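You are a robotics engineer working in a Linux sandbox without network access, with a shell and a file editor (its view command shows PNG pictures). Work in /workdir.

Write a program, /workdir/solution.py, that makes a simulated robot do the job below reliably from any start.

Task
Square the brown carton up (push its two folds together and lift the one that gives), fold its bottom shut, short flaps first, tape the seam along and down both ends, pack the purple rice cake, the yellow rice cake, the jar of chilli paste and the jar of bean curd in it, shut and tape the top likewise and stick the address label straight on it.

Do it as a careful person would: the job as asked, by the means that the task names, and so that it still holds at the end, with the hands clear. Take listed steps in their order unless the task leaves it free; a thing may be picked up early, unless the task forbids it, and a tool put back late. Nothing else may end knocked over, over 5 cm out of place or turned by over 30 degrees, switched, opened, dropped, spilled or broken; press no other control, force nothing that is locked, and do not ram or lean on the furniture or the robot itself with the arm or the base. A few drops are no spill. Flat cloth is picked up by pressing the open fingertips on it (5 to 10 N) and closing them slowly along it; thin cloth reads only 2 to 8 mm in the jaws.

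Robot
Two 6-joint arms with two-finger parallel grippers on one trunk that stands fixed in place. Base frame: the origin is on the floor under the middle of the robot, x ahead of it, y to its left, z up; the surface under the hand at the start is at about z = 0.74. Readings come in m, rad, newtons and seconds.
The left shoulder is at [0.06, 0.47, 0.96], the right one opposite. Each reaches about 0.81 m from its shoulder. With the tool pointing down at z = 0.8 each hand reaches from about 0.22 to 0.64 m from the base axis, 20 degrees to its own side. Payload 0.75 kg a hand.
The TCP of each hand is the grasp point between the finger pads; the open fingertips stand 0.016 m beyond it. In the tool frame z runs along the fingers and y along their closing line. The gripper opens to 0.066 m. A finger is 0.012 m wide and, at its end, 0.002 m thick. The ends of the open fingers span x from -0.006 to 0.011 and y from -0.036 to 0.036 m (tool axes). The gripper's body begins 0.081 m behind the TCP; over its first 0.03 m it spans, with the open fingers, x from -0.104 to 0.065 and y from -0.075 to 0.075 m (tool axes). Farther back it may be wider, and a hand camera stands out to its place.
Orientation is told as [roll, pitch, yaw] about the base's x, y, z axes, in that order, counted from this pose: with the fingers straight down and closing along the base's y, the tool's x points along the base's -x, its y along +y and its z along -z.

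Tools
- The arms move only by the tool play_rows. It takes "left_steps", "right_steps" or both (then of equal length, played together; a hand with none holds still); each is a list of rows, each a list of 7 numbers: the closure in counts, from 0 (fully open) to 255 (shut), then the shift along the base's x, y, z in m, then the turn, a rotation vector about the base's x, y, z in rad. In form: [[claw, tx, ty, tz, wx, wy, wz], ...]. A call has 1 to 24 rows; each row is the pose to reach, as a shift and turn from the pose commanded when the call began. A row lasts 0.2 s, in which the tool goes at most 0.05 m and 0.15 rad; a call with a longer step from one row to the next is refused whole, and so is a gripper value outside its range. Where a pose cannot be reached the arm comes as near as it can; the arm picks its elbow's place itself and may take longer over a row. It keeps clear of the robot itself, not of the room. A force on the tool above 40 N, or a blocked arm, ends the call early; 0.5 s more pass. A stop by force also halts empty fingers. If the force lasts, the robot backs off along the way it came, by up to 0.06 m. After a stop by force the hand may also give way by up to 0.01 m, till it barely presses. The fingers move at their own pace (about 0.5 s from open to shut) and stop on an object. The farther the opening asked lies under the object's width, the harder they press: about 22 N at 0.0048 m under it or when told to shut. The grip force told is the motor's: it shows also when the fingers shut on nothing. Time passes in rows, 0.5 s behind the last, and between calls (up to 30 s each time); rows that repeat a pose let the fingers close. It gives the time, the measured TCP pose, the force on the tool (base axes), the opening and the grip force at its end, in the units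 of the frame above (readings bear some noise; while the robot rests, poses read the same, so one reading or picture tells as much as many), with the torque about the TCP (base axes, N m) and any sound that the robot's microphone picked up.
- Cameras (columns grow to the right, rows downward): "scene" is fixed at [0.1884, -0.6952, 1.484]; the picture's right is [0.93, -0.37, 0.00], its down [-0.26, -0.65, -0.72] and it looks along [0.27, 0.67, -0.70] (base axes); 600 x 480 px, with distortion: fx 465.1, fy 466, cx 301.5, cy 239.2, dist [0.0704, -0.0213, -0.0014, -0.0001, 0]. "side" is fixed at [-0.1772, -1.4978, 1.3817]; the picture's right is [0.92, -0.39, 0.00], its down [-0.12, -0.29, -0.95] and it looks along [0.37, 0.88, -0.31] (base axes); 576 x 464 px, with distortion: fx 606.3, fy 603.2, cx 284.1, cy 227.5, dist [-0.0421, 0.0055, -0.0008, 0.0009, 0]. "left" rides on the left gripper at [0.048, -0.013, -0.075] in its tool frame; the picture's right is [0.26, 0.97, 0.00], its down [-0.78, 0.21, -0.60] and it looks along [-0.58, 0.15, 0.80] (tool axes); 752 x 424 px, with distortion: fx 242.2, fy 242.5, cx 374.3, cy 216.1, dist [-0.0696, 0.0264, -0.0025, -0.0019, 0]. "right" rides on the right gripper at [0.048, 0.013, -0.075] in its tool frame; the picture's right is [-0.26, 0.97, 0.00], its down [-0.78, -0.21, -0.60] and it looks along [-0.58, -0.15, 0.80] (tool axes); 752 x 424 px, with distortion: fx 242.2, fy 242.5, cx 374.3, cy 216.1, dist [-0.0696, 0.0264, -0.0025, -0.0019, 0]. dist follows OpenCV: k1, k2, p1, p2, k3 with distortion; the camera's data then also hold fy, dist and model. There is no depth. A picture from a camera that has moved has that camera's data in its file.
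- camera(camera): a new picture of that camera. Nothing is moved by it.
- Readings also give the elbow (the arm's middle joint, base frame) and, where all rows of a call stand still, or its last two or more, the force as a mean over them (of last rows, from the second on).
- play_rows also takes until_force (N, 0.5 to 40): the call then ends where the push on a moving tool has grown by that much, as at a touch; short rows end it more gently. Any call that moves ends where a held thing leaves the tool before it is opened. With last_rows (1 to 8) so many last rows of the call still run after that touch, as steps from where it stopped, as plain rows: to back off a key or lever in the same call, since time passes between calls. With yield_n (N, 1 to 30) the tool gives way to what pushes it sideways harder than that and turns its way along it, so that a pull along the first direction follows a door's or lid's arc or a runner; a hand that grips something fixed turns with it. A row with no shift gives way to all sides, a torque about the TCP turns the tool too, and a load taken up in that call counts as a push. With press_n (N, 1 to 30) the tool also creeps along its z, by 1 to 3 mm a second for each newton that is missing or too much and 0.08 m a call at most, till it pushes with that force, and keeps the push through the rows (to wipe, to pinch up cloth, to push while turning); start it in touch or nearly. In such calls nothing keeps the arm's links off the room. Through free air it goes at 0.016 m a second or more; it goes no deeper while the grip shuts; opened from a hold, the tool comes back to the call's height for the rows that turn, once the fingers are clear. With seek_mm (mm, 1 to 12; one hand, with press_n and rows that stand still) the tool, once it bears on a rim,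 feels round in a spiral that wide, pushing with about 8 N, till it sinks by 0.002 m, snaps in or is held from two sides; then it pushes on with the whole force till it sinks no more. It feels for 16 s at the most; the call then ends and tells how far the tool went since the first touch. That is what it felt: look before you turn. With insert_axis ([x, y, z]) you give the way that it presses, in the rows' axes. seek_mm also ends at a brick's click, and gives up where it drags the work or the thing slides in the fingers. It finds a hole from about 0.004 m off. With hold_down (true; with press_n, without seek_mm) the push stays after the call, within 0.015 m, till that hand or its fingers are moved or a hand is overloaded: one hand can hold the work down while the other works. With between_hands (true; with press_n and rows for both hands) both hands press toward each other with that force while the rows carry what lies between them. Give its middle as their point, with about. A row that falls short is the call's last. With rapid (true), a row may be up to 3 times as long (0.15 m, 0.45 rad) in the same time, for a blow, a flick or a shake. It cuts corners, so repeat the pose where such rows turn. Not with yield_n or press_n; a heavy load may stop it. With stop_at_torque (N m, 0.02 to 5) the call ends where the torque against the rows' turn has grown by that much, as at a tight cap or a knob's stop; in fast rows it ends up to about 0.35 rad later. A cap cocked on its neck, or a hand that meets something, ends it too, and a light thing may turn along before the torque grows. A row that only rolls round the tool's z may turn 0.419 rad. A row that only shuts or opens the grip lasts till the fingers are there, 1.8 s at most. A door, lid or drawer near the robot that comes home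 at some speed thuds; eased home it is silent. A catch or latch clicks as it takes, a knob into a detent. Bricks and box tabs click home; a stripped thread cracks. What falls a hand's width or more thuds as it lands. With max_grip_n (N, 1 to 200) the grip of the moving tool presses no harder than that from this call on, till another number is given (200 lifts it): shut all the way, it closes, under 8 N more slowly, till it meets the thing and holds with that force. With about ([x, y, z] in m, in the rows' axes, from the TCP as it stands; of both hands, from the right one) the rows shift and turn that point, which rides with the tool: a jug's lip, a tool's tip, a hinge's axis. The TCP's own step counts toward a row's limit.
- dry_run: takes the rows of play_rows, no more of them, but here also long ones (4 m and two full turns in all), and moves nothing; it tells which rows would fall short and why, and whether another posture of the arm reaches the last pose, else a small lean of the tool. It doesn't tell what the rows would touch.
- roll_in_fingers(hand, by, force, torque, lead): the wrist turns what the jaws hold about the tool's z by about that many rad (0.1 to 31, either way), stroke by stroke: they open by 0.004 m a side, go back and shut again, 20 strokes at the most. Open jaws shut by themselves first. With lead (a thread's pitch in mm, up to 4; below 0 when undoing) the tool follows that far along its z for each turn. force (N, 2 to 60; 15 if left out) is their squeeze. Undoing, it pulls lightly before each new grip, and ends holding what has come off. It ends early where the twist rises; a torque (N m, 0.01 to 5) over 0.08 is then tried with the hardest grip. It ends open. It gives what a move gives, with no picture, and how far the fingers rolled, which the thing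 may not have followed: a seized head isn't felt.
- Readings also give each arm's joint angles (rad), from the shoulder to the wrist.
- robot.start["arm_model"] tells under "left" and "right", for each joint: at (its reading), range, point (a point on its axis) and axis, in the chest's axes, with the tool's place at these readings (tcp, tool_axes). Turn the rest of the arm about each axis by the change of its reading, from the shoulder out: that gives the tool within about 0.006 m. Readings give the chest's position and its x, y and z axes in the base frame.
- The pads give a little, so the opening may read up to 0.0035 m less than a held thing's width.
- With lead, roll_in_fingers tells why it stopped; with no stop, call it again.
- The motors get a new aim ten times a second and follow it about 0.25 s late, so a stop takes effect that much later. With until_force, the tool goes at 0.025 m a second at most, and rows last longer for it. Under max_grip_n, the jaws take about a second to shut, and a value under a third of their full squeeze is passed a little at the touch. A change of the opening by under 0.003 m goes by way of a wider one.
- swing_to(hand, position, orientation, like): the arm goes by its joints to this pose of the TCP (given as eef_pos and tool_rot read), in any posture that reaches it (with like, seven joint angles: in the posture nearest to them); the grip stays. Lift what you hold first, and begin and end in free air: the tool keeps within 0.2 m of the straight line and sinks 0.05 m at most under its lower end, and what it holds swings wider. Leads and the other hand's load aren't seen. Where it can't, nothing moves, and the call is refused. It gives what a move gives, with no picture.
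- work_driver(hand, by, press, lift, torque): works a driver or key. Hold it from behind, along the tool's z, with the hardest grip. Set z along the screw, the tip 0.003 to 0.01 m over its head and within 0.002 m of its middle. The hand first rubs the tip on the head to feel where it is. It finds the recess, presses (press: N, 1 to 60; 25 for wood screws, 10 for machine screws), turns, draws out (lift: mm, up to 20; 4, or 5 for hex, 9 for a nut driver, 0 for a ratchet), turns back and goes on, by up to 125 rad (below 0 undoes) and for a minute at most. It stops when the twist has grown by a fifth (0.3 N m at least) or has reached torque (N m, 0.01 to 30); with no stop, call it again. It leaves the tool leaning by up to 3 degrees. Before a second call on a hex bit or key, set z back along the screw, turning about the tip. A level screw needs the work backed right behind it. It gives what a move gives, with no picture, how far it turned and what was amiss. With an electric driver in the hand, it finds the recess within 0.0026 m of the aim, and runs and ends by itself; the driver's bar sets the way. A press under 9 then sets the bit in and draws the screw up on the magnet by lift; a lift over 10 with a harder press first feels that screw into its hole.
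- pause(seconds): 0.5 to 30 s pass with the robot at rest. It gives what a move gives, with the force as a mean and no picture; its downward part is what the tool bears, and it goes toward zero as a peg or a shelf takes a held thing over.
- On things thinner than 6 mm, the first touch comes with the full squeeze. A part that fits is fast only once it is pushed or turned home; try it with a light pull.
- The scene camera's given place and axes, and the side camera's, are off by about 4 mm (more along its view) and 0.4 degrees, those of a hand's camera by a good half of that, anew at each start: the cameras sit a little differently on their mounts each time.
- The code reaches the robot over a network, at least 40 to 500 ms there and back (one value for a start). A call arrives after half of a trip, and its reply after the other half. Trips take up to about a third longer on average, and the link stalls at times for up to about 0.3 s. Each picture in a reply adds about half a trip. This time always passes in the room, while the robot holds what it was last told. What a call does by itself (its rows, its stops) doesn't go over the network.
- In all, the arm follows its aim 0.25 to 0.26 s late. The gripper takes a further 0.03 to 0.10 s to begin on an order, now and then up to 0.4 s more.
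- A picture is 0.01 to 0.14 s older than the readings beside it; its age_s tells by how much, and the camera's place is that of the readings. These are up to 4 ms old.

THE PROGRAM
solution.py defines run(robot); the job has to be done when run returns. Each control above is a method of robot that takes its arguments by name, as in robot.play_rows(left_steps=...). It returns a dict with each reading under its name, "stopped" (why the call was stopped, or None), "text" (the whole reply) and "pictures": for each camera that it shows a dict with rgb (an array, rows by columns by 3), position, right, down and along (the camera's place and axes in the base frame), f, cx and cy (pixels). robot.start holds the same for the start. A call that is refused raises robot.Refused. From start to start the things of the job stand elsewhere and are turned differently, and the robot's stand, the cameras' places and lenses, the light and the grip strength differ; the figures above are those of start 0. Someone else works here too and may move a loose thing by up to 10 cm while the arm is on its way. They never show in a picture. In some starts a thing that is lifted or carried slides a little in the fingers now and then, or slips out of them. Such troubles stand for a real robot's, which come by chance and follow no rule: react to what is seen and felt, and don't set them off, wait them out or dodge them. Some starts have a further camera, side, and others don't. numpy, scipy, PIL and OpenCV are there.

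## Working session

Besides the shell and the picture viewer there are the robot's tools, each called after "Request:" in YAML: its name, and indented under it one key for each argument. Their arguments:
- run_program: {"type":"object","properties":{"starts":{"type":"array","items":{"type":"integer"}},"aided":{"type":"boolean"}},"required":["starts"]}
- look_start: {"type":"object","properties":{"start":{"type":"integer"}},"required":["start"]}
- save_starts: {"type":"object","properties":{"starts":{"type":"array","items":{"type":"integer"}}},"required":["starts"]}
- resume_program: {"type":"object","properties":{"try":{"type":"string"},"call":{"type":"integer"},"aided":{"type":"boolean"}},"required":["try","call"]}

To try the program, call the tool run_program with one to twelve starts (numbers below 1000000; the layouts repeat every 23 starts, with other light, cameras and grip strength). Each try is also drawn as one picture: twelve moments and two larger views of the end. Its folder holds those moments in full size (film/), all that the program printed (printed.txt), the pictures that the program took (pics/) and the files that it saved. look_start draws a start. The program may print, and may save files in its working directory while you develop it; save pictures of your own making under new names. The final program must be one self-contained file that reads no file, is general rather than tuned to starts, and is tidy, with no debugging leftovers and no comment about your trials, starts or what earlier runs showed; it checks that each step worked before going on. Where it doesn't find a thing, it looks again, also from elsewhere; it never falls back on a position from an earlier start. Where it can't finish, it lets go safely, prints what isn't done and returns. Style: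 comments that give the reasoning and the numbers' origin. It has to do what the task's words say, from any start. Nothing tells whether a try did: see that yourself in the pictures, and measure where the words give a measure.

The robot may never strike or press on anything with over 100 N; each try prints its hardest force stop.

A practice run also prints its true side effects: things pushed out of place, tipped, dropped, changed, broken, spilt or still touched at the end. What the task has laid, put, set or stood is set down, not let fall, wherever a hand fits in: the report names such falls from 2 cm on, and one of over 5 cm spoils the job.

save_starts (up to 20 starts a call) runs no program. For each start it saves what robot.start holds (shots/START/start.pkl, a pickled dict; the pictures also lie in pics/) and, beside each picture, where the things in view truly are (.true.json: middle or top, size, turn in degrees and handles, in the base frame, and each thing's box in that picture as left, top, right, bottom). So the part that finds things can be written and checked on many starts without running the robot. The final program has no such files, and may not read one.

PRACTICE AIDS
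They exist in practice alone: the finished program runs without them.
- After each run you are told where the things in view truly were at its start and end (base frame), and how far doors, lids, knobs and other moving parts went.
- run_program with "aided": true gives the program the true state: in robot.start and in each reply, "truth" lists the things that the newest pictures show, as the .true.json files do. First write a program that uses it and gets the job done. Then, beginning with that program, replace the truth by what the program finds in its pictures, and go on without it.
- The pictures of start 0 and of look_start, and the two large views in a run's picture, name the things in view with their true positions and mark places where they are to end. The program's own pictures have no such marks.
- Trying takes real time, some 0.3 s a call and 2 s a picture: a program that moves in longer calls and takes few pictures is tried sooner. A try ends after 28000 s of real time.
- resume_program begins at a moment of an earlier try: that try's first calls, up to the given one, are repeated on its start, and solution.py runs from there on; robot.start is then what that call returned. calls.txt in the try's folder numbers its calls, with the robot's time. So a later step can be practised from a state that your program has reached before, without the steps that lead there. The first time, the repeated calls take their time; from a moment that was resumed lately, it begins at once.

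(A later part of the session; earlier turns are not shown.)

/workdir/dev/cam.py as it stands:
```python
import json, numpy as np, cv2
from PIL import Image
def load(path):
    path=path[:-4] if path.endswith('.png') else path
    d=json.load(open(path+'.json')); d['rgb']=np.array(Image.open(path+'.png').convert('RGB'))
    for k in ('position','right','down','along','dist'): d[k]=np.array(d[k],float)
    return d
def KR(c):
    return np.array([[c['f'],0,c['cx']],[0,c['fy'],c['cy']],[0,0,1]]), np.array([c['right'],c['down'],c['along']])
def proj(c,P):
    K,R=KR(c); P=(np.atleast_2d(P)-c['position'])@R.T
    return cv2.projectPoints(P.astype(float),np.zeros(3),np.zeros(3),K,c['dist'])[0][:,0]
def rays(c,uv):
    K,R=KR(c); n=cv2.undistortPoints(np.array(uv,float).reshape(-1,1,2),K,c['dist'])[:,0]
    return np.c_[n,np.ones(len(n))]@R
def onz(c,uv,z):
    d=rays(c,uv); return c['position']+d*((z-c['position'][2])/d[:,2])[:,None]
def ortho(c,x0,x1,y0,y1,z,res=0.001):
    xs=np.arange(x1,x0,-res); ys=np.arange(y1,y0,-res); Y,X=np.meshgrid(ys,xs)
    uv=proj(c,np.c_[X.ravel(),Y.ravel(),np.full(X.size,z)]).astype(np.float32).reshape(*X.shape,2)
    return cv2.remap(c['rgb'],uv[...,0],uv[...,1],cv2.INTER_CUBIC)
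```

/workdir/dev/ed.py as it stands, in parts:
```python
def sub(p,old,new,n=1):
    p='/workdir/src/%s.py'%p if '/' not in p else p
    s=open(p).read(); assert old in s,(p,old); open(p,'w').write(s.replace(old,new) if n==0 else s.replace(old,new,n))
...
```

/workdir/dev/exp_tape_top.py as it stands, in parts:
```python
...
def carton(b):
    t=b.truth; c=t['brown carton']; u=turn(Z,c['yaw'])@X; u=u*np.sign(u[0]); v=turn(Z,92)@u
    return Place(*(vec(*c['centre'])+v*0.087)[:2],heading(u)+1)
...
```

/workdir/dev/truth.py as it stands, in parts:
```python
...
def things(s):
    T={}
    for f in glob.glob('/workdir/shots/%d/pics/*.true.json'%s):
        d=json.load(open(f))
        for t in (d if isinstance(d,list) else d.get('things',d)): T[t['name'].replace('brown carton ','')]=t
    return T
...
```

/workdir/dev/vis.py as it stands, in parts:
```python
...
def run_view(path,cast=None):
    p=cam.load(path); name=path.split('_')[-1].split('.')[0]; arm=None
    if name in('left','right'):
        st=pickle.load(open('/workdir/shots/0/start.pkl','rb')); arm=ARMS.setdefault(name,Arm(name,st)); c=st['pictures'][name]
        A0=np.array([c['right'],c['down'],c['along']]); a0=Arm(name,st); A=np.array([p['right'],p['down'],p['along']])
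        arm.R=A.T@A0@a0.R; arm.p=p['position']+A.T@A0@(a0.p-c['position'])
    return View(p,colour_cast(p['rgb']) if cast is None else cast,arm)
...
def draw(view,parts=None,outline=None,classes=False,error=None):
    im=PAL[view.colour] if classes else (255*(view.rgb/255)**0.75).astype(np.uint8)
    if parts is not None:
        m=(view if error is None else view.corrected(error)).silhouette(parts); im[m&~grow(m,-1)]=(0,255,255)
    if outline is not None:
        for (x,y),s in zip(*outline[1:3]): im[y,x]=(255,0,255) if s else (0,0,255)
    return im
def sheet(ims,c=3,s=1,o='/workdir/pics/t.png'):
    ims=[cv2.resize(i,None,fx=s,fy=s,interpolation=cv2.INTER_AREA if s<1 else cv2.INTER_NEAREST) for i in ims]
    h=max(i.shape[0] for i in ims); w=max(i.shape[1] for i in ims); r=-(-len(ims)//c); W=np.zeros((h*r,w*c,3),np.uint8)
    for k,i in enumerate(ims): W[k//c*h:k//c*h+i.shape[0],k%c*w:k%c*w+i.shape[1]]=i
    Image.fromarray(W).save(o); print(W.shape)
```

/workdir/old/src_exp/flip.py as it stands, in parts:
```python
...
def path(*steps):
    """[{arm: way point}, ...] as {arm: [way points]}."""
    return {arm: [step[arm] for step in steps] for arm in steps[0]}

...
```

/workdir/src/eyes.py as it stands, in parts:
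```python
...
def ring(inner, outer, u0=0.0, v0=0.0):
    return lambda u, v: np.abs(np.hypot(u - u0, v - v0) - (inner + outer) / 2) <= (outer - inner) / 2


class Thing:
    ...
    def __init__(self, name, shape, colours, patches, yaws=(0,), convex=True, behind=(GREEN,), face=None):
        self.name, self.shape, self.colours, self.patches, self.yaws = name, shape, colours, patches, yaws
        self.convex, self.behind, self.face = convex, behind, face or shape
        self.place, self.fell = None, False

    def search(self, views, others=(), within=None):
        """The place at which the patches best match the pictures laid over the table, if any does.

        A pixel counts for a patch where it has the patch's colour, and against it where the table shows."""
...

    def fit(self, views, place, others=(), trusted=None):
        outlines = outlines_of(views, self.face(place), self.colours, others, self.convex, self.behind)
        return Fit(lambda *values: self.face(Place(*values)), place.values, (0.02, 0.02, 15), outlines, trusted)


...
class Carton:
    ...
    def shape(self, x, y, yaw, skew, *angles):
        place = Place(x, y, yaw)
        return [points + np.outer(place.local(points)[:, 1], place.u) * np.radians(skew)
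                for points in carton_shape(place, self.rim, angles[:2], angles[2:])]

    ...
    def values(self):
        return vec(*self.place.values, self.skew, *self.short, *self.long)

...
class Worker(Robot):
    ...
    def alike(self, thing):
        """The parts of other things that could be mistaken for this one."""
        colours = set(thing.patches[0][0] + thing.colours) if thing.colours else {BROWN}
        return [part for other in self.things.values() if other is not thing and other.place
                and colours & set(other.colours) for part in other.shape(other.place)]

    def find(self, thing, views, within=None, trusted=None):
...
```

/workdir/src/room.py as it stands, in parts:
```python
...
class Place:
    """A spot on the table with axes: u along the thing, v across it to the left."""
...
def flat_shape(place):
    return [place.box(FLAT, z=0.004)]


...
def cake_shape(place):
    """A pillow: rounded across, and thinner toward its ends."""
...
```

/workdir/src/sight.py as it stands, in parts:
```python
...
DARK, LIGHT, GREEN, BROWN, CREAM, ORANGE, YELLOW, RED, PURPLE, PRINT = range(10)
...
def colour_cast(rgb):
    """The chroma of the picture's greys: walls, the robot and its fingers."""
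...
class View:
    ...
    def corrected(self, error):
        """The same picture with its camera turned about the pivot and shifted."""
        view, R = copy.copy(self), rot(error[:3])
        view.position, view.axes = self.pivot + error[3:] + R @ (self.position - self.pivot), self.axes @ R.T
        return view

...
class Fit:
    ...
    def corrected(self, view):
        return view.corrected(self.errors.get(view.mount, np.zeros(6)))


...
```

```bash
cd /workdir && cat src/room.py src/motion.py
```

```text
from sight import *

# Sizes in m, from the things' outlines in the pictures.
TABLE = 0.74
LENGTH, WIDTH, HEIGHT, FLAP, BOARD = 0.24, 0.17, 0.111, 0.086, 0.0035
FLAT = vec(LENGTH + WIDTH + 0.003, HEIGHT + 2 * FLAP, 0.01)
UPSIDE_DOWN, UPRIGHT = HEIGHT + FLAP, HEIGHT + BOARD      # the height of the rim above the table
JAR_RADIUS, JAR_HEIGHT = 0.026, 0.058
CAKE = vec(0.123, 0.05, 0.036)
LABEL, FEEDER = vec(0.114, 0.076, 0.001), vec(0.12, 0.112, 0.075)
# The gun's frame: x from the handle to the roller, y toward the blade, z up as it lies; the origin is
# in the middle of its outline, GUN_HEIGHT over the table.
GUN_HEIGHT = 0.029
HANDLE, ROLL, ROLLER, ROLLER_RADIUS = vec(-0.087, -0.0175, 0), vec(0.036, 0.0075, 0), vec(0.1415, -0.0505, 0), 0.012


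class Place:
    """A spot on the table with axes: u along the thing, v across it to the left."""

    def __init__(self, x, y, yaw):
        self.values, self.yaw = vec(x, y, yaw), yaw
        self.centre, self.axes = vec(x, y, TABLE), turn(Z, yaw)
        self.u, self.v = self.axes.T[:2]

    def at(self, u=0.0, v=0.0, z=0.0):
        return self.centre + self.axes @ vec(u, v, z)

    def local(self, points):
        return (points - self.centre) @ self.axes

    def moved(self, u=0.0, v=0.0, yaw=0.0):
        return Place(*self.at(u, v)[:2], self.yaw + yaw)

    def toward(self, other, t):
        return Place(*self.values + (other.values - self.values) * t)

    def near(self, other, distance, degrees):
        return np.linalg.norm(self.centre - other.centre) < distance and abs(wrap(self.yaw - other.yaw, 180)) < degrees

    def box(self, size, u=0.0, v=0.0, z=0.0):
        """A box that stands at the height z."""
        return box(self.at(u, v, z + size[2] / 2), self.axes, size)


def flat_shape(place):
    return [place.box(FLAT, z=0.004)]


def tube_shape(place, angle):
    """The carton on its side, its walls raised to the angle; the place is the middle of the lower wall."""
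    c, s = cos_sin(angle)
    return [vec(*[place.at(u + top * c, v, top * s + z) for u in (-LENGTH / 2 - 0.002, LENGTH / 2 + 0.002)
                  for v in (-FLAT[1] / 2, FLAT[1] / 2) for top, z in ((0, 0), (WIDTH, BOARD))])]


def carton_shape(place, rim, short=(), long=()):
    """The carton with the angles of its upper flaps (0 up, 90 shut), first the one at -u or -v."""
    parts = [place.box((LENGTH + BOARD, WIDTH + BOARD, rim))]
    for inward, half, size, hinge, angles in ((place.u, LENGTH / 2, WIDTH - 0.006, rim - 0.004, short),
                                              (place.v, WIDTH / 2, LENGTH - 0.002, rim, long)):
        for inward, angle in zip((inward, -inward), angles):
            along = -lean(-inward, angle)
            parts.append(box(place.at(z=hinge) - inward * half + along * FLAP / 2, frame(along, inward), (BOARD, size, FLAP)))
    return parts


def on_end_shape(place):
    """The carton on one of its ends, with its open top toward +u."""
    return [place.box((UPSIDE_DOWN, WIDTH + BOARD, LENGTH + BOARD))]


def jar_shape(place):
    return [drum(place.centre, place.axes, ((0, 0.022), (0.005, JAR_RADIUS), (0.04, JAR_RADIUS), (JAR_HEIGHT, 0.025)))]


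def lying_jar_shape(place):
    """A jar on its side, with its axis along u."""
    return [drum(place.at(z=JAR_RADIUS), np.roll(place.axes, -1, axis=1), [(end * JAR_HEIGHT / 2, JAR_RADIUS - 0.001) for end in (-1, 1)])]


def cake_shape(place):
    """A pillow: rounded across, and thinner toward its ends."""
    c, s = cos_sin(np.arange(0, 360, 30))
    c, s = np.sign(c) * np.abs(c) ** 0.7, np.sign(s) * np.abs(s) ** 0.7
    rings = [np.column_stack([0 * c + end * u, c * across, s * up]) for end in (-1, 1)
             for u, across, up in ((0.55, 1, 1), (0.85, 0.85, 0.7), (1, 0.45, 0.2))]
    return [place.at(z=CAKE[2] / 2) + np.vstack(rings) * CAKE / 2 @ place.axes.T]


def gun_parts():
    """Handle, roll, the tape from the roll round the roller, its tail, and the plate, in the gun's frame."""
    roll, roller = (drum(centre, np.eye(3), ((-0.024, radius), (0.024, radius)))
                    for centre, radius in ((ROLL, 0.055), (ROLLER, ROLLER_RADIUS)))
    web, tail = (np.vstack([roller, vec([x, y, -0.024], [x, y, 0.024])]) for x, y in ((0.08, 0.04), (0.131, -0.028)))
    plate = vec(*[(x, y, z) for x, y in ((-0.03, -0.03), (-0.03, 0.012), (0.15, -0.06), (0.135, -0.025))
                  for z in (-GUN_HEIGHT, -0.026)])
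    return [box(HANDLE, np.eye(3), (0.133, 0.02, 0.031)), roll, web, tail, plate]


GUN = gun_parts()


def gun_shape(place):
    return [place.at(z=GUN_HEIGHT) + points @ place.axes.T for points in GUN]


def label_shape(place):
    return [place.box(LABEL, z=FEEDER[2] - LABEL[2] / 2)]


def feeder_shape(place):
    """The feeder with its label, whose middle is the place and whose free end points along -u."""
    return [place.box(FEEDER, u=0.026), *label_shape(place)]


def leaflet_shape(place):
    """The stand behind the middle of its foot: 0.41 m wide, 0.3 m long and leaning back by 30 degrees."""
    return [vec(*[place.at(u, v, z) for u, z in ((0, 0), (0.15, 0.26), (0.17, 0)) for v in (-0.205, 0.205)])]


def separation(first, second):
    """How far apart two lists of convex parts are, at the least."""
    def beyond(part, points):
        faces = ConvexHull(part).equations
        return (points @ faces[:, :3].T + faces[:, 3]).min(axis=0).max()
    return min(max(beyond(a, b), beyond(b, a)) for a in first for b in second)


# Balls (x, y, z, radius) in the tool frame that cover the hand: its rail, its two cameras and its body.
HAND_BALLS = vec([0, -0.06, -0.1, 0.019], [0, 0.06, -0.1, 0.019], [0, -0.028, -0.105, 0.028], [0, 0.028, -0.105, 0.028],
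                 [-0.087, 0, -0.116, 0.027], [-0.05, 0, -0.12, 0.02], [0.052, 0, -0.077, 0.022],
                 [0, 0, -0.14, 0.036], [0, 0, -0.2, 0.036])
# The same for a finger; its y counts from the pad.
FINGER_BALLS = vec([0.002, 0.002, 0.011, 0.006], [0, 0.005, -0.012, 0.009], [0, 0.008, -0.038, 0.015], [0, 0.01, -0.065, 0.02])
SLAB = box(vec(0, 0, 0.8575), np.eye(3), (0.41, 1.3, 0.055))      # the plate that carries both arms


def arm_shape(arm):
    """Boxes round the fingers, the hand and the forearm."""
    p, R, places, _ = arm.fk(arm.q)
    elbow, wrist = places[2:4]
    return [box(p - R[:, 2] * 0.03, R, (0.03, 0.09, 0.09)), box(p + R @ vec(-0.02, 0, -0.145), R, (0.17, 0.15, 0.13)),
            box((elbow + wrist) / 2, frame(wrist - elbow, X + Z), (0.06, 0.06, FOREARM + 0.06))]


class Room:
    """What the arms have to keep clear of: convex parts by name."""

    def __init__(self):
        self.faces = {}
        self.put("slab", [SLAB])

    def plus(self, name, parts):
        """A copy of the room with one thing more, or in another place."""
        room = copy.copy(self)
        room.faces = dict(self.faces)
        room.put(name, parts)
        return room

    def put(self, name, parts):
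        self.faces[name] = [ConvexHull(points).equations for points in parts]

    def drop(self, name):
        self.faces.pop(name, None)

    def distances(self, points, but=()):
        """For each thing, how far each point is from it at the least."""
        return np.array([np.min([(points @ faces[:, :3].T + faces[:, 3]).max(axis=1) for faces in parts], axis=0)
                         for name, parts in self.faces.items() if name not in but])

    def clearances(self, arm, q, gap=None, but=(), loaded=True):
        """For each thing and the table, its least distance from the forearm, the hand or what it carries."""
        p, R, places, _ = arm.fk(q)
        finger = FINGER_BALLS + vec(0, (arm.gap if gap is None else gap) / 2, 0, 0)
        balls = np.vstack([HAND_BALLS, finger, finger * vec(1, -1, 1, 1), arm.carried[:None if loaded else 0]])
        points = np.vstack([p + balls[:, :3] @ R.T, np.linspace(places[3], places[2], 6)[1:]])
        distances = np.vstack([self.distances(points, but), points[:, 2] - TABLE + 0.02])
        return (distances - np.append(balls[:, 3], [0.032] * 5)).min(axis=1)

    def room_for(self, arm, ways, but=()):
        """The empty hand's least clearance at these way points; -1 if one is out of easy reach."""
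        try:
            return min(self.clearances(arm, arm.posture(way, 0.12), way.gap, but, False).min() for way in ways)
        except Failed:
            return -1.0

    def route(self, arm, way, margin=0.03):
        """Postures from the arm's present one to the way point: up, across and down as far as needed."""
        start, end = arm.q_goal, arm.posture(arm.eased(way))

        def lifted(q, height):
            p, R, places, _ = arm.fk(q)
            wrist = places[3] + Z * height - arm.shoulder
            room = np.sqrt(max(0.585 ** 2 - wrist[2] ** 2, 0)) / np.hypot(*wrist[:2])
            return arm.nearest(p + Z * height - wrist * vec(1, 1, 0) * max(1 - room, 0), R, q) if height else q

        def shortfall(a, b, *ends):
            """By how much the leg comes nearer to any thing than the margin, or than its fixed ends are to that thing."""
            least = np.min([self.clearances(arm, q) for q in np.linspace(a, b, int(np.abs(b - a).max() / 0.06) + 2)], axis=0)
            wanted = np.min([0 * least + margin] + [self.clearances(arm, q) - 0.003 for q in ends], axis=0)
            return max((wanted - least).max(), 0)

        heights = (0, 0.04, 0.08, 0.13, 0.19, 0.26)
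        ups, downs = ([(h, top, shortfall(q, top, q)) for h in heights for top in [lifted(q, h)] if top is not None]
                      for q in (start, end))
        best = (np.inf, None)
        for (h0, q0, miss0), (h1, q1, miss1) in sorted(itertools.product(ups, downs), key=lambda pair: pair[0][0] + pair[1][0]):
            if miss0 + miss1 < best[0]:
                miss = miss0 + miss1 + shortfall(q0, q1, *[q for h, q in ((h0, q0), (h1, q1)) if not h])
                best = min(best, (miss + 0.002 * (h0 + h1) * (miss > 0), [start, q0, q1, end]), key=lambda entry: entry[0])
        self.miss = best[0]  # dev
        return best[1]
from room import *

# ---------------------------------------------------------------- moving

class Robot:
    """Moves both arms through way points, with the joints' give and friction allowed for."""

    def __init__(self, robot):
        self.robot, self.room = robot, Room()
        self.left, self.right = Arm("left", robot.start), Arm("right", robot.start)
        self.arms = (self.left, self.right)

    def read(self, reply):
        for arm in self.arms:
            arm.read(reply)

    def note(self, thing, place):
        """Take note of where a thing now is; None if it has left the table."""
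        thing.place = place
        if place:
            self.room.put(thing.name, thing.shape(place))
        else:
            self.room.drop(thing.name)

    def move(self, paths, step=0.03, swing=0.1, hold=0, **options):
        """Play the paths, at most `step` m and `swing` rad a row.

        Returns False where the robot stopped the move."""
        paths = listed(paths)
        ways = {arm: [arm.goal] for arm in paths}
        for targets in zip(*paths.values()):
            pairs = [(ways[arm][-1], target) for arm, target in zip(paths, targets)]
            count = int(np.ceil(max(max(np.linalg.norm(b.p - a.p) / step, np.linalg.norm(rotvec(b.R @ a.R.T)) / swing,
                                        np.linalg.norm(b.push - a.push) / 5, 1) for a, b in pairs)))
            for arm, (a, b) in zip(paths, pairs):
                ways[arm] += [a.toward(b, k / count) for k in range(1, count + 1)]
        plans = {arm: arm.plan(ways[arm][1:] + ways[arm][-1:] * hold) for arm in paths}
        rows = self.split_long_rows(plans)
        calls = -(-len(rows) // 24)
        for part in np.array_split(np.arange(len(rows)), calls):
            steps = {arm.name + "_steps": [] for arm in paths}
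            for k in part:
                for arm, (way, _, _, (p, R)) in zip(paths, rows[k]):
                    arm.gap = arm.gap if way.gap is None else way.gap
                    steps[arm.name + "_steps"].append([float(value) for value in (
                        255 * (1 - arm.gap / FULL_OPENING), *(p - arm.command[0]), *rotvec(R @ arm.command[1].T))])
            reply = self.robot.play_rows(**steps, **options)
            self.read(reply)
            for arm, row in zip(paths, rows[part[-1]]):
                arm.goal, arm.q_goal, arm.slack, arm.command = row
            if reply["stopped"]:
                for arm in self.arms:
                    arm.rebase()
            for arm in self.arms:
                # Everything that is carried is at least 0.02 m thick.
                if arm.held and arm.width < 0.008:
                    self.note(arm.held, Place(*arm.point(arm.load[1])[:2], arm.held.place.yaw))
                    arm.held.fell = True
                    arm.empty()
                    raise Slipped("the %s hand lost what it held" % arm.name)
            if reply["stopped"]:
                return False
        return True

    @staticmethod
    def split_long_rows(plans):
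        """Rows for all arms, with further ones put in where the commands lie too far apart."""
        rows, before = [], [arm.command for arm in plans]
        for row in zip(*plans.values()):
            count = int(np.ceil(max(max(np.linalg.norm(p - p0) / 0.048, np.linalg.norm(rotvec(R @ R0.T)) / 0.145, 1)
                                    for (p0, R0), (_, _, _, (p, R)) in zip(before, row))))
            for t in np.arange(1, count + 1) / count:
                rows.append([(*state, (p0 + (p - p0) * t, slerp(R0, R, t)))
                             for (p0, R0), (*state, (p, R)) in zip(before, row)])
            before = [entry[3] for entry in row]
        return rows

    def go(self, paths, within=None, **options):
        """A move through free air; with `within` (m) it is corrected until it is that near."""
        paths = listed(paths)
        if not self.move(paths, **options):
            raise Failed("a hand met something on its way")
        for arm in paths:
            if arm.adrift:
                p, R = arm.command
                arm.command, arm.adrift = (p + arm.p - arm.goal.p, arm.R @ arm.goal.R.T @ R), False
                self.move({arm: arm.goal})
        for _ in range(3 if within else 0):
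            off = [arm for arm in paths if np.linalg.norm(arm.behind()) > within]
            if not off:
                break
            for arm in off:
                if np.linalg.norm(arm.p - arm.goal.p) > 0.016:
                    raise Failed("the %s hand is held up on its way" % arm.name)
                error = arm.q_goal - arm.q
                if abs(arm.q[4]) < 0.3:
                    error[[3, 5]] = 0
                # A joint that stopped short needs a longer lead; one that overshot leads the other way.
                short = error * arm.slack > 0
                arm.bias = np.clip(arm.bias + error * np.where(short, 1.0, 0.5), -0.02, 0.02)
                arm.q_goal = arm.q_goal - error
            self.move({arm: arm.goal for arm in off})

    def grip(self, arm, gap, **options):
        self.move({arm: arm.goal.moved(gap=gap)}, hold=2, **options)

    def travel(self, ways, pace=1.0):
        """A wide move, {arm: way point}, by the joints and over whatever stands in between."""
        for arm in self.arms:
            if arm not in ways:
                self.room.put("other arm", arm_shape(arm))
        routes = {arm: self.room.route(arm, way) for arm, way in ways.items()}
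        self.room.drop("other arm")
        paths = {arm: [] for arm in ways}
        for leg in range(3):
            count = int(np.ceil(max(np.abs(q[leg + 1] - q[leg]).max() for q in routes.values()) / 0.2))
            for arm, q in routes.items():
                paths[arm] += [Way(*arm.fk(between)[:2]) for between in np.linspace(q[leg], q[leg + 1], count + 1)[1:]]
                arm.bias = np.zeros(6)
        self.go({arm: paths[arm][:-1] + [way] for arm, way in ways.items()}, step=0.045 * pace, swing=0.14 * pace)

    def bear(self, ways, reach):
        """Press on surfaces whose places are known only within `reach`, with the way points' pushes.

        A soft arm comes to rest on the surface whatever it was told, so its way point is moved to
        there until the two agree. Returns, for each arm, how far along its push the way point went."""
        shifts = dict.fromkeys(ways, 0.0)
        for _ in range(6):
            self.move({arm: way.moved(unit(way.push) * shifts[arm]) for arm, way in ways.items()}, step=0.006)
            ahead = {arm: -arm.behind() @ unit(way.push) for arm, way in ways.items()}
            shifts = {arm: shifts[arm] + ahead[arm] for arm in ways}
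            if max(map(abs, shifts.values())) > reach:
                break
            if max(map(abs, ahead.values())) < 0.003:
                return shifts
        raise Failed("a hand finds nothing to bear on")

    def withdraw(self):
        """Both hands stop pushing and come back along their fingers and up; empty ones open a little first."""
        def back(arm, distance, up):
            return Way(arm.p - arm.R[:, 2] * distance + Z * up, arm.R, gap=None if arm.held else max(arm.gap, 0.03))

        for arm in self.arms:
            for paths in ([back(arm, 0, 0)] * 3, [back(arm, 0.03, 0.01), back(arm, 0.05, 0.06)]):
                try:
                    self.move({arm: paths}, step=0.015)
                except Failed:
                    break
```

```bash
cd /workdir && python3 dev/show.py 087_0 111 112 114 117 -k -c 2 -s 0.8
```

```text
(1536, 1204, 3)
```

View /workdir/pics/t.png

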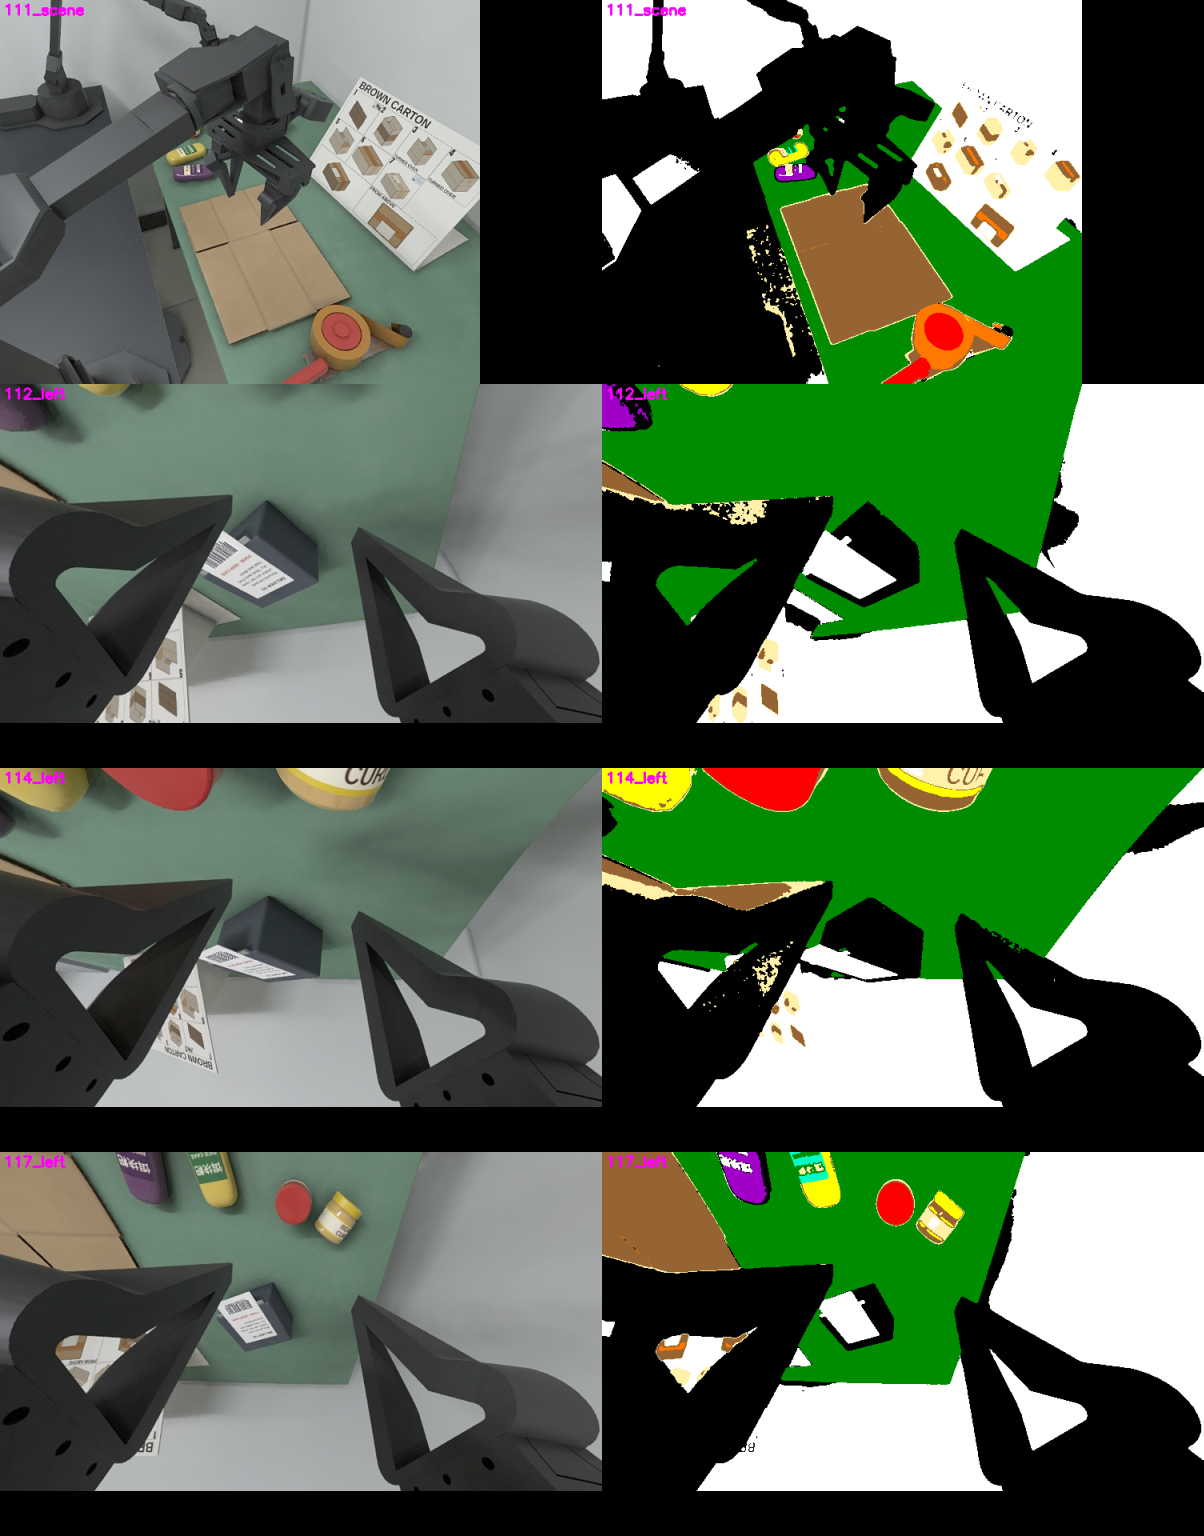

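```bash
cd /workdir && cat /tmp/dry.log; cat dev/ed.py; sed -n 1,60p dev/vis.py; cat runs/087_start0/pics/119_left.json | head -c 600
```

```text
def sub(p,old,new,n=1):
    p='/workdir/src/%s.py'%p if '/' not in p else p
    s=open(p).read(); assert old in s,(p,old); open(p,'w').write(s.replace(old,new) if n==0 else s.replace(old,new,n))
def between(p,a,b,new):
    p='/workdir/src/%s.py'%p if '/' not in p else p
    s=open(p).read(); i=s.index(a); j=s.index(b,i) if b else len(s); open(p,'w').write(s[:i]+new+s[j:])
import sys,json,glob,pickle; sys.path[:0]=['/workdir/dev','/workdir/src']
from sight import *; from truth import things,flat
import cam
from PIL import Image
np.set_printoptions(precision=3,suppress=True,linewidth=200)
PAL=np.array([[0,0,0],[255,255,255],[0,140,0],[150,100,50],[255,240,170],[255,120,0],[255,255,0],[255,0,0],[160,0,200],[0,255,200]],np.uint8)
def start_views(s):
    st=pickle.load(open('/workdir/shots/%d/start.pkl'%s,'rb')); V={}
    for k,p in st['pictures'].items(): V[k]=View(p,colour_cast(p['rgb']),Arm(k,st) if k in('left','right') else None)
    return V
def run_view(path,cast=None):
    p=cam.load(path); name=path.split('_')[-1].split('.')[0]; arm=None
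    if name in('left','right'):
        st=pickle.load(open('/workdir/shots/0/start.pkl','rb')); arm=ARMS.setdefault(name,Arm(name,st)); c=st['pictures'][name]
        A0=np.array([c['right'],c['down'],c['along']]); a0=Arm(name,st); A=np.array([p['right'],p['down'],p['along']])
        arm.R=A.T@A0@a0.R; arm.p=p['position']+A.T@A0@(a0.p-c['position'])
    return View(p,colour_cast(p['rgb']) if cast is None else cast,arm)
ARMS={}
def draw(view,parts=None,outline=None,classes=False,error=None):
    im=PAL[view.colour] if classes else (255*(view.rgb/255)**0.75).astype(np.uint8)
    if parts is not None:
        m=(view if error is None else view.corrected(error)).silhouette(parts); im[m&~grow(m,-1)]=(0,255,255)
    if outline is not None:
        for (x,y),s in zip(*outline[1:3]): im[y,x]=(255,0,255) if s else (0,0,255)
    return im
def sheet(ims,c=3,s=1,o='/workdir/pics/t.png'):
    ims=[cv2.resize(i,None,fx=s,fy=s,interpolation=cv2.INTER_AREA if s<1 else cv2.INTER_NEAREST) for i in ims]
    h=max(i.shape[0] for i in ims); w=max(i.shape[1] for i in ims); r=-(-len(ims)//c); W=np.zeros((h*r,w*c,3),np.uint8)
    for k,i in enumerate(ims): W[k//c*h:k//c*h+i.shape[0],k%c*w:k%c*w+i.shape[1]]=i
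    Image.fromarray(W).save(o); print(W.shape)
{"position": [0.3277, 0.4541, 0.8671], "right": [0.2594, 0.9579, -0.1236], "down": [0.4294, 0.0003, 0.9032], "along": [0.8651, -0.2874, -0.4112], "f": 242.2, "cx": 374.3, "cy": 216.1, "fy": 242.5, "dist": [-0.0696, 0.0264, -0.0025, -0.0019, 0], "model": "radial", "age_s": 0.022}
```

```bash
cd /workdir && cat dev/dryall.sh; cat > /tmp/e.py <<'E'
import sys; sys.path.insert(0,'/workdir/dev')
from ed import *
sub('eyes','''        self.place, self.fell = None, False
''','''        self.place, self.fell = None, False

    def fall(self):
        self.fell = True
''')
sub('eyes','''    def fit(self, views, place, others=(), trusted=None):
        fits = []
''','''    def fall(self):
        """On its side it shows little of its lid, so its contents and its label count too."""
        self.fell, self.colours = True, (self.colours[0], BROWN, CREAM, ORANGE)
        self.patches = [(self.colours, 0.04, ring(0, 0.021), 1), ((GREEN,), 0.04, ring(0.04, 0.05), 0.5),
                        (self.colours[:1], 0.04, ring(0, 0.035), 1)]

    def fit(self, views, place, others=(), trusted=None):
        fits = []
''')
sub('eyes','''        return [part for other in self.things.values() if other is not thing and other.place
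                and colours & set(other.colours) for part in other.shape(other.place)]
''','''        parts = [part for other in self.things.values() if other is not thing and other.place
                 and colours & set(other.colours) for part in other.shape(other.place)]
        return parts + (self.carton.shape(*self.carton.values) if self.carton and BROWN in colours and thing in self.goods else [])
''')
sub('motion','arm.held.fell = True','arm.held.fall()')
E
python3 /tmp/e.py; cat > /tmp/j.py <<'E'
import sys; sys.path[:0]=['/workdir/dev','/workdir/src']
from vis import *; from eyes import *
d='/workdir/runs/087_start0/pics/'
fs=sorted(glob.glob(d+'*_left.png')); cast=colour_cast(cam.load(fs[0])['rgb'])
ims=[]
for n,within,p0 in ((117,0.18,(0.52,0.36,0)),(119,0.05,(0.43,0.41,-28)),(125,0.05,(0.43,0.41,-28)),(123,0.18,(0.43,0.41,-28)),(101,0.05,(0.52,0.36,0))):
    v=run_view(d+'%03d_left.png'%n,cast); j=Jar('y',YELLOW); j.fall(); j.place=Place(*p0)
    others=flat_shape(Place(0.44,-0.12,-90))+cake_shape(Place(0.37,0.23,8.5))
    p=j.search([v],others,within)
    if p is None: print(n,None); continue
    f=j.fit([v],p,others,v.mount if within==0.05 else None); print(n,p.values,f.values,f.support,f.agreement,j.shape.__name__)
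    ims.append(draw(f.corrected(v),f.parts))
sheet(ims,2,0.7)
E
python3 /tmp/j.py
```

```text
#!/bin/bash
cd /workdir; (python3 dev/dry.py 0 1 2 3 4 5 6 7 8 9 10 > /tmp/d1.txt 2>&1 &  python3 dev/dry.py 11 12 13 14 15 16 17 18 19 20 21 22 > /tmp/d2.txt 2>&1; wait); cat /tmp/d1.txt /tmp/d2.txt | cut -c1-${1:-420}
117 [0.438 0.408 0.   ] [  0.438   0.397 -30.329] 148 0.9932885906040269 lying_jar_shape
119 [0.422 0.416 0.   ] [  0.442   0.407 -30.802] 156 1.0 lying_jar_shape
125 [0.422 0.416 0.   ] [  0.441   0.408 -29.884] 151 1.0 lying_jar_shape
123 [0.434 0.408 0.   ] [  0.424   0.402 145.877] 125 1.0 lying_jar_shape
101 [0.53  0.352 0.   ] [ 0.512  0.362 -0.65 ] 149 0.9933333333333333 jar_shape
(891, 1052, 3)
```

View /workdir/pics/t.png

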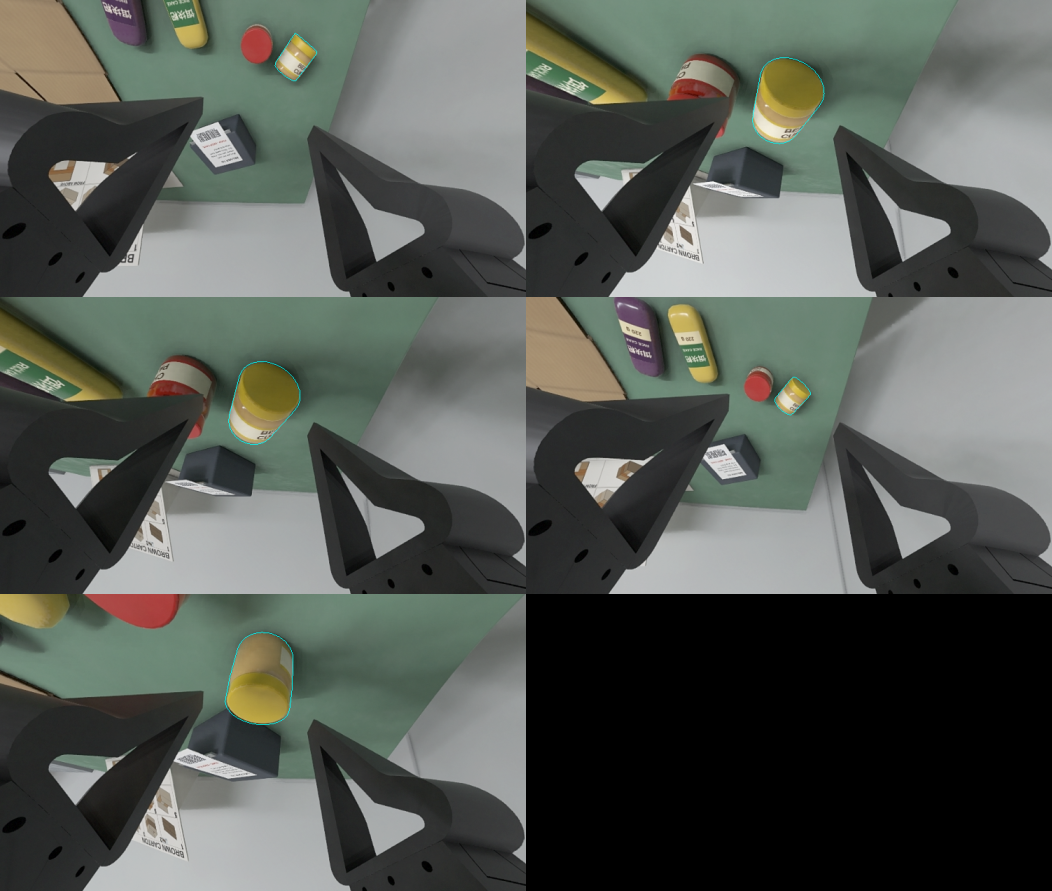

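```bash
cd /workdir && sleep 100; cat /tmp/dry.log
```

```text
(no output)
```

```bash
cd /workdir && cat src/tape.py
```

```text
from pack import *

# ---------------------------------------------------------------- taping

# The fingers take the gun's handle here, leaning toward the roller; once lifted it droops between the
# pads until the handle's end rests against the hand.
GRIP_ON_GUN, PICK_LEANS, HELD_LEAN = vec(-0.05, HANDLE[1], 0), (34, 42), 54


def way_up_from(w, place):
    """Way points from the grasp on the lying gun upward, 0.02 m apart.

    The hand leans further as it rises, which keeps its wrist bent and the drooping gun level.
    The forearm cannot quite make half a turn, so the hand may have to stand a little askew."""
    first = np.interp(place.centre[0], [0.43, 0.52], PICK_LEANS)
    for askew in (0, 3, -3, 6, -6, 9, -9, 12, -12, 15, -15):
        ways = [Way(place.at(GRIP_ON_GUN[0] + 4 * up ** 2, GRIP_ON_GUN[1], GUN_HEIGHT + up),
                    turn(Z, askew) @ place.axes @ frame(lean(X, first + 200 * up), X)) for up in np.arange(6) * 0.02]
        try:
            if np.abs(np.diff([w.right.posture(way, 0.13) for way in ways], axis=0)).max() < 0.5:
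                return ways
        except Failed:
            continue
    raise Failed("the gun lies out of reach")


def hanging(w):
    """The gun with its nose down in front of the shoulder: on the way through here it never lies on its back."""
    return {w.right: Way(*w.right.fk(np.radians([5, 15, 65, 35, 75, -35]))[:2])}


def take_gun(w):
    gun, right = w.gun, w.right
    for _ in range(6):
        planned = gun.place
        ways = way_up_from(w, planned)
        w.travel({right: ways[4].moved(gap=0.06)})
        if not w.find(gun, [w.view("right", right)], 0.15, right):
            w.find_again(gun, right)
        if not gun.place.near(planned, 0.015, 6):
            continue
        w.go({right: way_up_from(w, gun.place)[2].moved(Z * 0.01)}, within=0.002)
        if not w.find(gun, [w.view("right", right)], 0.03, right):
            continue
        ways = way_up_from(w, gun.place)
        w.go({right: ways[2]}, within=0.002)
        if w.move({right: ways[1]}, step=0.01) and right.behind()[2] > -0.008 and w.move({right: ways[0]}, step=0.01):
            w.move({right: ways[0].moved(gap=0.0)}, hold=4, max_grip_n=10)
            if 0.017 < right.width < 0.027:
                # It goes back to where it was first taken from, as this hand's readings tell that.
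                w.plan.gun = w.plan.gun or gun.place
                in_hand = frame(lean(X, HELD_LEAN), X)
                points = np.vstack([part[::5] for part in GUN[1:]])
                right.carry(gun, 4.5, (vec(0.035, -0.01, 0) - GRIP_ON_GUN) @ in_hand, (points - GRIP_ON_GUN) @ in_hand)
                w.room.drop(gun.name)
                w.go({right: ways[1:4]}, step=0.012)
                w.grip(right, 0.0, max_grip_n=200)
                w.go({right: ways[4:]}, step=0.015)
                w.travel(hanging(w), pace=0.7)
                return
            w.grip(right, 0.06)
        w.go({right: ways[2:]})
    raise Failed("the gun could not be gripped")


def put_gun_back(w):
    """Its drooping nose meets the table first, which turns it level again."""
    right, ways = w.right, way_up_from(w, w.plan.gun)
    w.travel(hanging(w), pace=0.7)
    w.travel({right: ways[-1]}, pace=0.7)
    w.move({right: ways[::-1]}, step=0.01)
    right.empty()
    w.grip(right, 0.06)
    w.note(w.gun, w.plan.gun)
    w.go({right: ways[1:5]})


class Stroke:
    """The gun's way along the seam toward the robot, told as that of its roller.

    x counts from the carton's middle along the stroke, z from its top; `lean` is how far the handle leads."""

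    def __init__(self, carton):
        self.carton, self.aside, self.yaw = carton, 0.0, 0.0
        self.in_hand = frame(lean(X, HELD_LEAN), X)
        self.roller = (ROLLER - GRIP_ON_GUN) @ self.in_hand

    def way(self, x, z, lean, push=0.0, down=0.0):
        c, s = cos_sin(lean)
        u = self.carton.place.u
        nose, blade = u * s - Z * c, Z * s + u * c
        # It stands a little askew, so that each push keeps its handle against the hand; the other way it would pivot between the pads.
        R = turn(Z, self.yaw) @ turn(u, 1.5) @ np.column_stack([nose, blade, np.cross(nose, blade)]) @ self.in_hand
        force = -u * push - Z * down
        # The pads give, so the gun turns back under the push, by a radian for 18 N m.
        axle = self.in_hand[2]
        give = axle * (np.cross(self.roller, -force @ R) @ axle) / 18
        # The wrist gives too, by some 0.005 m to the right.
        return Way(self.carton.at(-x, 0.005 + self.aside, z), R, rot(give) @ self.roller, force)

    def align(self, w, rolling=False):
        """Measure where the roller truly is against the carton; returns by how much it was off.

        While it rolls on the top, its height is known."""
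        right, views, behind = w.right, w.look(w.left), (GREEN, LIGHT, CREAM)
        roller, axes, seam = right.point(right.goal.point), right.R @ self.in_hand.T, self.carton.place.axes
        if rolling:
            roller[2] = self.carton.at(z=ROLLER_RADIUS + 0.001)[2]

        def gun(_, *error):
            return [roller + seam @ error[:3] + (points - ROLLER) @ (rot(seam @ error[3:]) @ axes).T for points in GUN[:4]]

        error = w.fit_on_carton(views, gun, (0.015, 0.02, 0.002 if rolling else 0.015) + (0.06,) * 3,
                                lambda parts, box: outlines_of(views, parts, (RED, ORANGE), box, behind=behind, slack=0.04), behind, views[1:])
        if error is None:
            raise Failed("the gun does not show")
        shift = error[:3] * (1, 1, not rolling)
        self.roller = self.roller + seam @ shift @ right.R
        self.in_hand = self.in_hand @ rot(-error[3] * seam[:, 0] @ right.R)
        return np.linalg.norm(shift * (0.5, 1, 1))


def gap_between_flaps(view, carton):
    """How far to the side the gap between the raised long flaps lies; 0 if it does not show.

    Their cut edges show the corrugation, so they are two lines of high contrast some 0.035 m apart."""
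    best = (0.05, 0.0)
    for slant in np.linspace(-0.09, 0.09, 13):
        lines, _ = contrast_along(view, carton.place, carton.rim + FLAP * cos_sin(np.mean(carton.long))[0], 0.06, slant)
        for width in range(24, 50):
            pairs = np.minimum(lines[:-width], lines[width:])
            best = max(best, (pairs.max(), (pairs.argmax() + width / 2) * 0.001 - 0.06))
    return best[1]


def draw_tape(w):
    """One strip up the far wall, along the seam and down the near wall, while the left hand holds the carton.

    The tape sticks where the roller bears with some 4 N within 0.015 m of the seam; the joints' friction takes a part of
    each push. On the walls no camera sees the roller, so it goes over them more than once, a little to either side."""
    carton, (left, right) = w.carton, w.arms
    stroke = Stroke(carton)
    way, u, v = stroke.way, carton.place.u, carton.place.v
    wall, top = LENGTH / 2 + BOARD / 2 + ROLLER_RADIUS, ROLLER_RADIUS + 0.002

    def on_both_flaps(aside, height):
        return Way(carton.at(-0.08, aside, height + 0.003), frame(lean(u, 42), -Z), HEEL, gap=FULL_OPENING)

    def behind_the_gun(aside, height):
        return Way(carton.at(0.02, aside, height + 0.003), frame(lean(unit(u * 0.6 - v), 38), Z), TOE, gap=FULL_OPENING)

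    def holding(brace=0.0):
        """The left hand's push, with a part against that of the roller."""
        return u * brace - Z * 13

    def hold(way):
        """The last step goes down, so that the joints' friction adds to the push."""
        w.bear({left: way.moved(push=-Z * 9)}, 0.025)
        w.move({left: left.goal.moved(-Z * 0.002, push=holding())})

    def roll_on_wall(x, heights, lean, push):
        """Bear on an end wall at the first height and roll through the others. Returns where the wall is."""
        x += np.sign(push) * w.bear({right: way(x, heights[0], lean, push)}, 0.045)[right]
        w.move({right: [way(x, z, lean, push) for z in heights[1:]]}, step=0.005)
        return x

    def lay_far_wall():
        """The gun leans far back, so that its plate clears the rim even where it gives in the fingers."""
        stroke.yaw = -5
        for stroke.aside, push, back, heights in ((-0.006, 8, -24, (-0.048, -0.003)), (0.006, 10, -28, (-0.024, -0.05, -0.003))):
            w.go({right: [way(-wall - 0.028, 0.035, -5), way(-wall - 0.028, -0.01, -10), way(-wall - 0.022, heights[0], back)]}, within=0.003)
            w.move({left: left.goal.moved(push=holding(push / 2))})
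            far = roll_on_wall(-wall, heights, back, push)
            w.move({right: way(far, 0.018, -20, 6)}, step=0.007)
            w.move({right: way(far, 0.04, -10), left: left.goal.moved(push=holding())}, step=0.01)
        stroke.aside = stroke.yaw = 0.0

    def lay_top():
        """The gun stays upright over its roller, so that the push does not twist it in the fingers.

        The roller goes out to both edges from within, where it cannot catch on the rim."""
        for _ in range(3):
            w.go({right: way(-0.085, 0.035, 12)})
            level = top - w.bear({right: way(-0.085, top, 12, 0, 11)}, 0.03)[right]
            off = stroke.align(w, rolling=True)
            w.go({right: right.goal.moved(Z * 0.012, push=Z * 0)})
            if off < 0.008:
                break
        w.go({right: way(-0.09, level + 0.01, 12)})
        w.move({right: [way(-0.09, level, 12, 0, 11), way(-0.128, level, 12, 0, 11), way(-0.128, level + 0.015, 12), way(-0.095, level + 0.01, 12)]}, step=0.008)
        w.move({right: [way(-0.095, level, 12, 0, 11), way(-0.065, level, 14, 1, 11)]}, step=0.008)
        w.go({left: [on_both_flaps(0, 0.03), on_both_flaps(0.15, 0.05)]})
        w.move({right: way(0.075, level, 18, 1, 11)}, step=0.01)
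        w.travel({left: behind_the_gun(0.105, 0.05)})
        w.go({left: behind_the_gun(0.055, 0.02)})
        hold(behind_the_gun(0.055, 0))
        w.move({right: [way(0.124, level, 20, 1, 11), way(0.115, level + 0.018, 22)]}, step=0.008)

    def lay_near_wall():
        """The handle leads as far as the arms' plate allows, so that the roll clears the rim; tipping the
        gun back onto its blade cuts the tape. The left fingers hold in line with the push.

        Under the push the roller lies up to 0.025 m lower than it reads, so it rolls up until it is surely past the rim."""
        stroke.yaw = 5
        steep = next((angle for angle in (64, 61, 58, 55) if w.room.room_for(right, [way(wall, -0.05, angle).moved(gap=0.022)], ["carton"]) > 0), 52)
        w.go({right: way(0.085, top + 0.025, steep)})
        rim = -w.bear({right: way(0.085, top, steep, 0, 6)}, 0.035)[right]
        w.move({right: [way(x, rim + z, steep) for x, z in ((0.085, top + 0.012), (wall + 0.022, top + 0.006), (wall + 0.022, -0.015))]}, step=0.012)
        w.go({left: [behind_the_gun(0.055, 0.02), behind_the_gun(0, 0.02)]})
        hold(behind_the_gun(0, 0))
        w.move({left: left.goal.moved(push=holding(-3))})
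        near = wall
        for stroke.aside in (0.005, -0.008):
            w.move({right: way(near + 0.018, rim - 0.015, steep)}, step=0.012)
            near = roll_on_wall(near, rim + vec(-0.015, -0.048, 0.024), steep, -7)
            w.move({right: way(near + 0.018, rim + 0.025, steep)}, step=0.007)
        stroke.aside = 0.0
        w.move({right: way(near + 0.018, rim - 0.015, steep)}, step=0.012)
        w.move({right: [way(near, rim + z, steep, -8) for z in (-0.015, -0.05)]}, step=0.006)
        w.move({right: way(near, rim - 0.048, 31, -7)}, step=0.01)
        w.move({right: [way(near + 0.015, rim - 0.045, 30), way(near + 0.025, 0.05, 30)]}, step=0.01)

    # A finger has to land on each flap; the carton then centres itself under them.
    w.travel({left: on_both_flaps(0, 0.09)})
    aside = gap_between_flaps(w.view("left", left), carton) if max(carton.long) < 70 else 0.0
    w.go({left: on_both_flaps(aside, 0.062)}, within=0.002)
    w.move({left: on_both_flaps(aside, 0.03).moved(push=-Z * 5)}, step=0.01)
    hold(on_both_flaps(aside, 0))
    w.expect(long=(90, 90))
    w.travel({right: way(-wall - 0.03, 0.035, 8)}, pace=0.7)
    for _ in range(3):
        w.go({right: way(-wall - 0.03, 0.035, 8)}, within=0.003)
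        if stroke.align(w) < 0.012:
            break
    lay_far_wall()
    lay_top()
    lay_near_wall()
    w.go({right: way(0.1, 0.1, 25).moved(-v * 0.15), left: behind_the_gun(0.055, 0.08)})


def bare_spots(w):
    """The places (u, z) on the seam and down both ends where the pictures show card instead of tape."""
    carton = w.carton
    u, v = carton.place.u, carton.place.v
    views = w.stand_back(carton.at())
    w.see_carton(views, long=((90, 90), (52, 52)))
    if min(carton.long) < 70:
        raise Failed("the tape does not hold the flaps down")
    w.travel({w.left: w.gaze(w.left, carton.at(-LENGTH / 2), u - v * 0.6, 25, 0.17),
              w.right: w.gaze(w.right, carton.at(LENGTH / 2), v - u * 0.75, 30, 0.16)})
    views += w.look(*w.arms)[1:]
    views = [Fit(carton.shape, carton.values, (0.001, 0.001) + (0.3,) * 6,
                 outlines_of([view], carton.shape(*carton.values), (BROWN, ORANGE), gun_shape(w.gun.place))).corrected(view)
             for view in views]
    spots = [(x, BOARD / 2, Z) for x in np.arange(-0.11, 0.111, 0.02)]
    spots += [(end * (LENGTH + BOARD) / 2, z, u * end) for end in (-1, 1) for z in (-0.012, -0.03, -0.046)]
    bare = []
    for x, z, normal in spots:
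        # Tape is redder and less blue than the card on either side of it, where it does not glare.
        points, votes = vec(*[carton.at(x, y, z) for y in (-0.055, -0.045, 0.045, 0.055, -0.012, -0.007, 0.007, 0.012)]), 0.0
        for view in views:
            toward = view.position - points[-1]
            card = view.sample(view.shows(BROWN, ORANGE), points, False)
            if unit(toward) @ normal > 0.25 and card[:4].sum() >= 2 and card[4:].sum() >= 3:
                warmth = view.sample(view.shade, points) @ vec(1, -1)
                more = np.median(warmth[4:][card[4:]]) - np.median(warmth[:4][card[:4]])
                votes += (1.5 if more > 0.15 else -1 if abs(more) < 0.07 else 0) * (unit(toward) @ normal) / np.linalg.norm(toward)
        if votes < 0:
            bare.append((x, z))
    return bare


def tape_shut(w):
    check_long_flaps(w)
    take_gun(w)
    draw_tape(w)
    put_gun_back(w)
    if bare_spots(w):
        raise Failed("the tape leaves a part of the seam bare")
```

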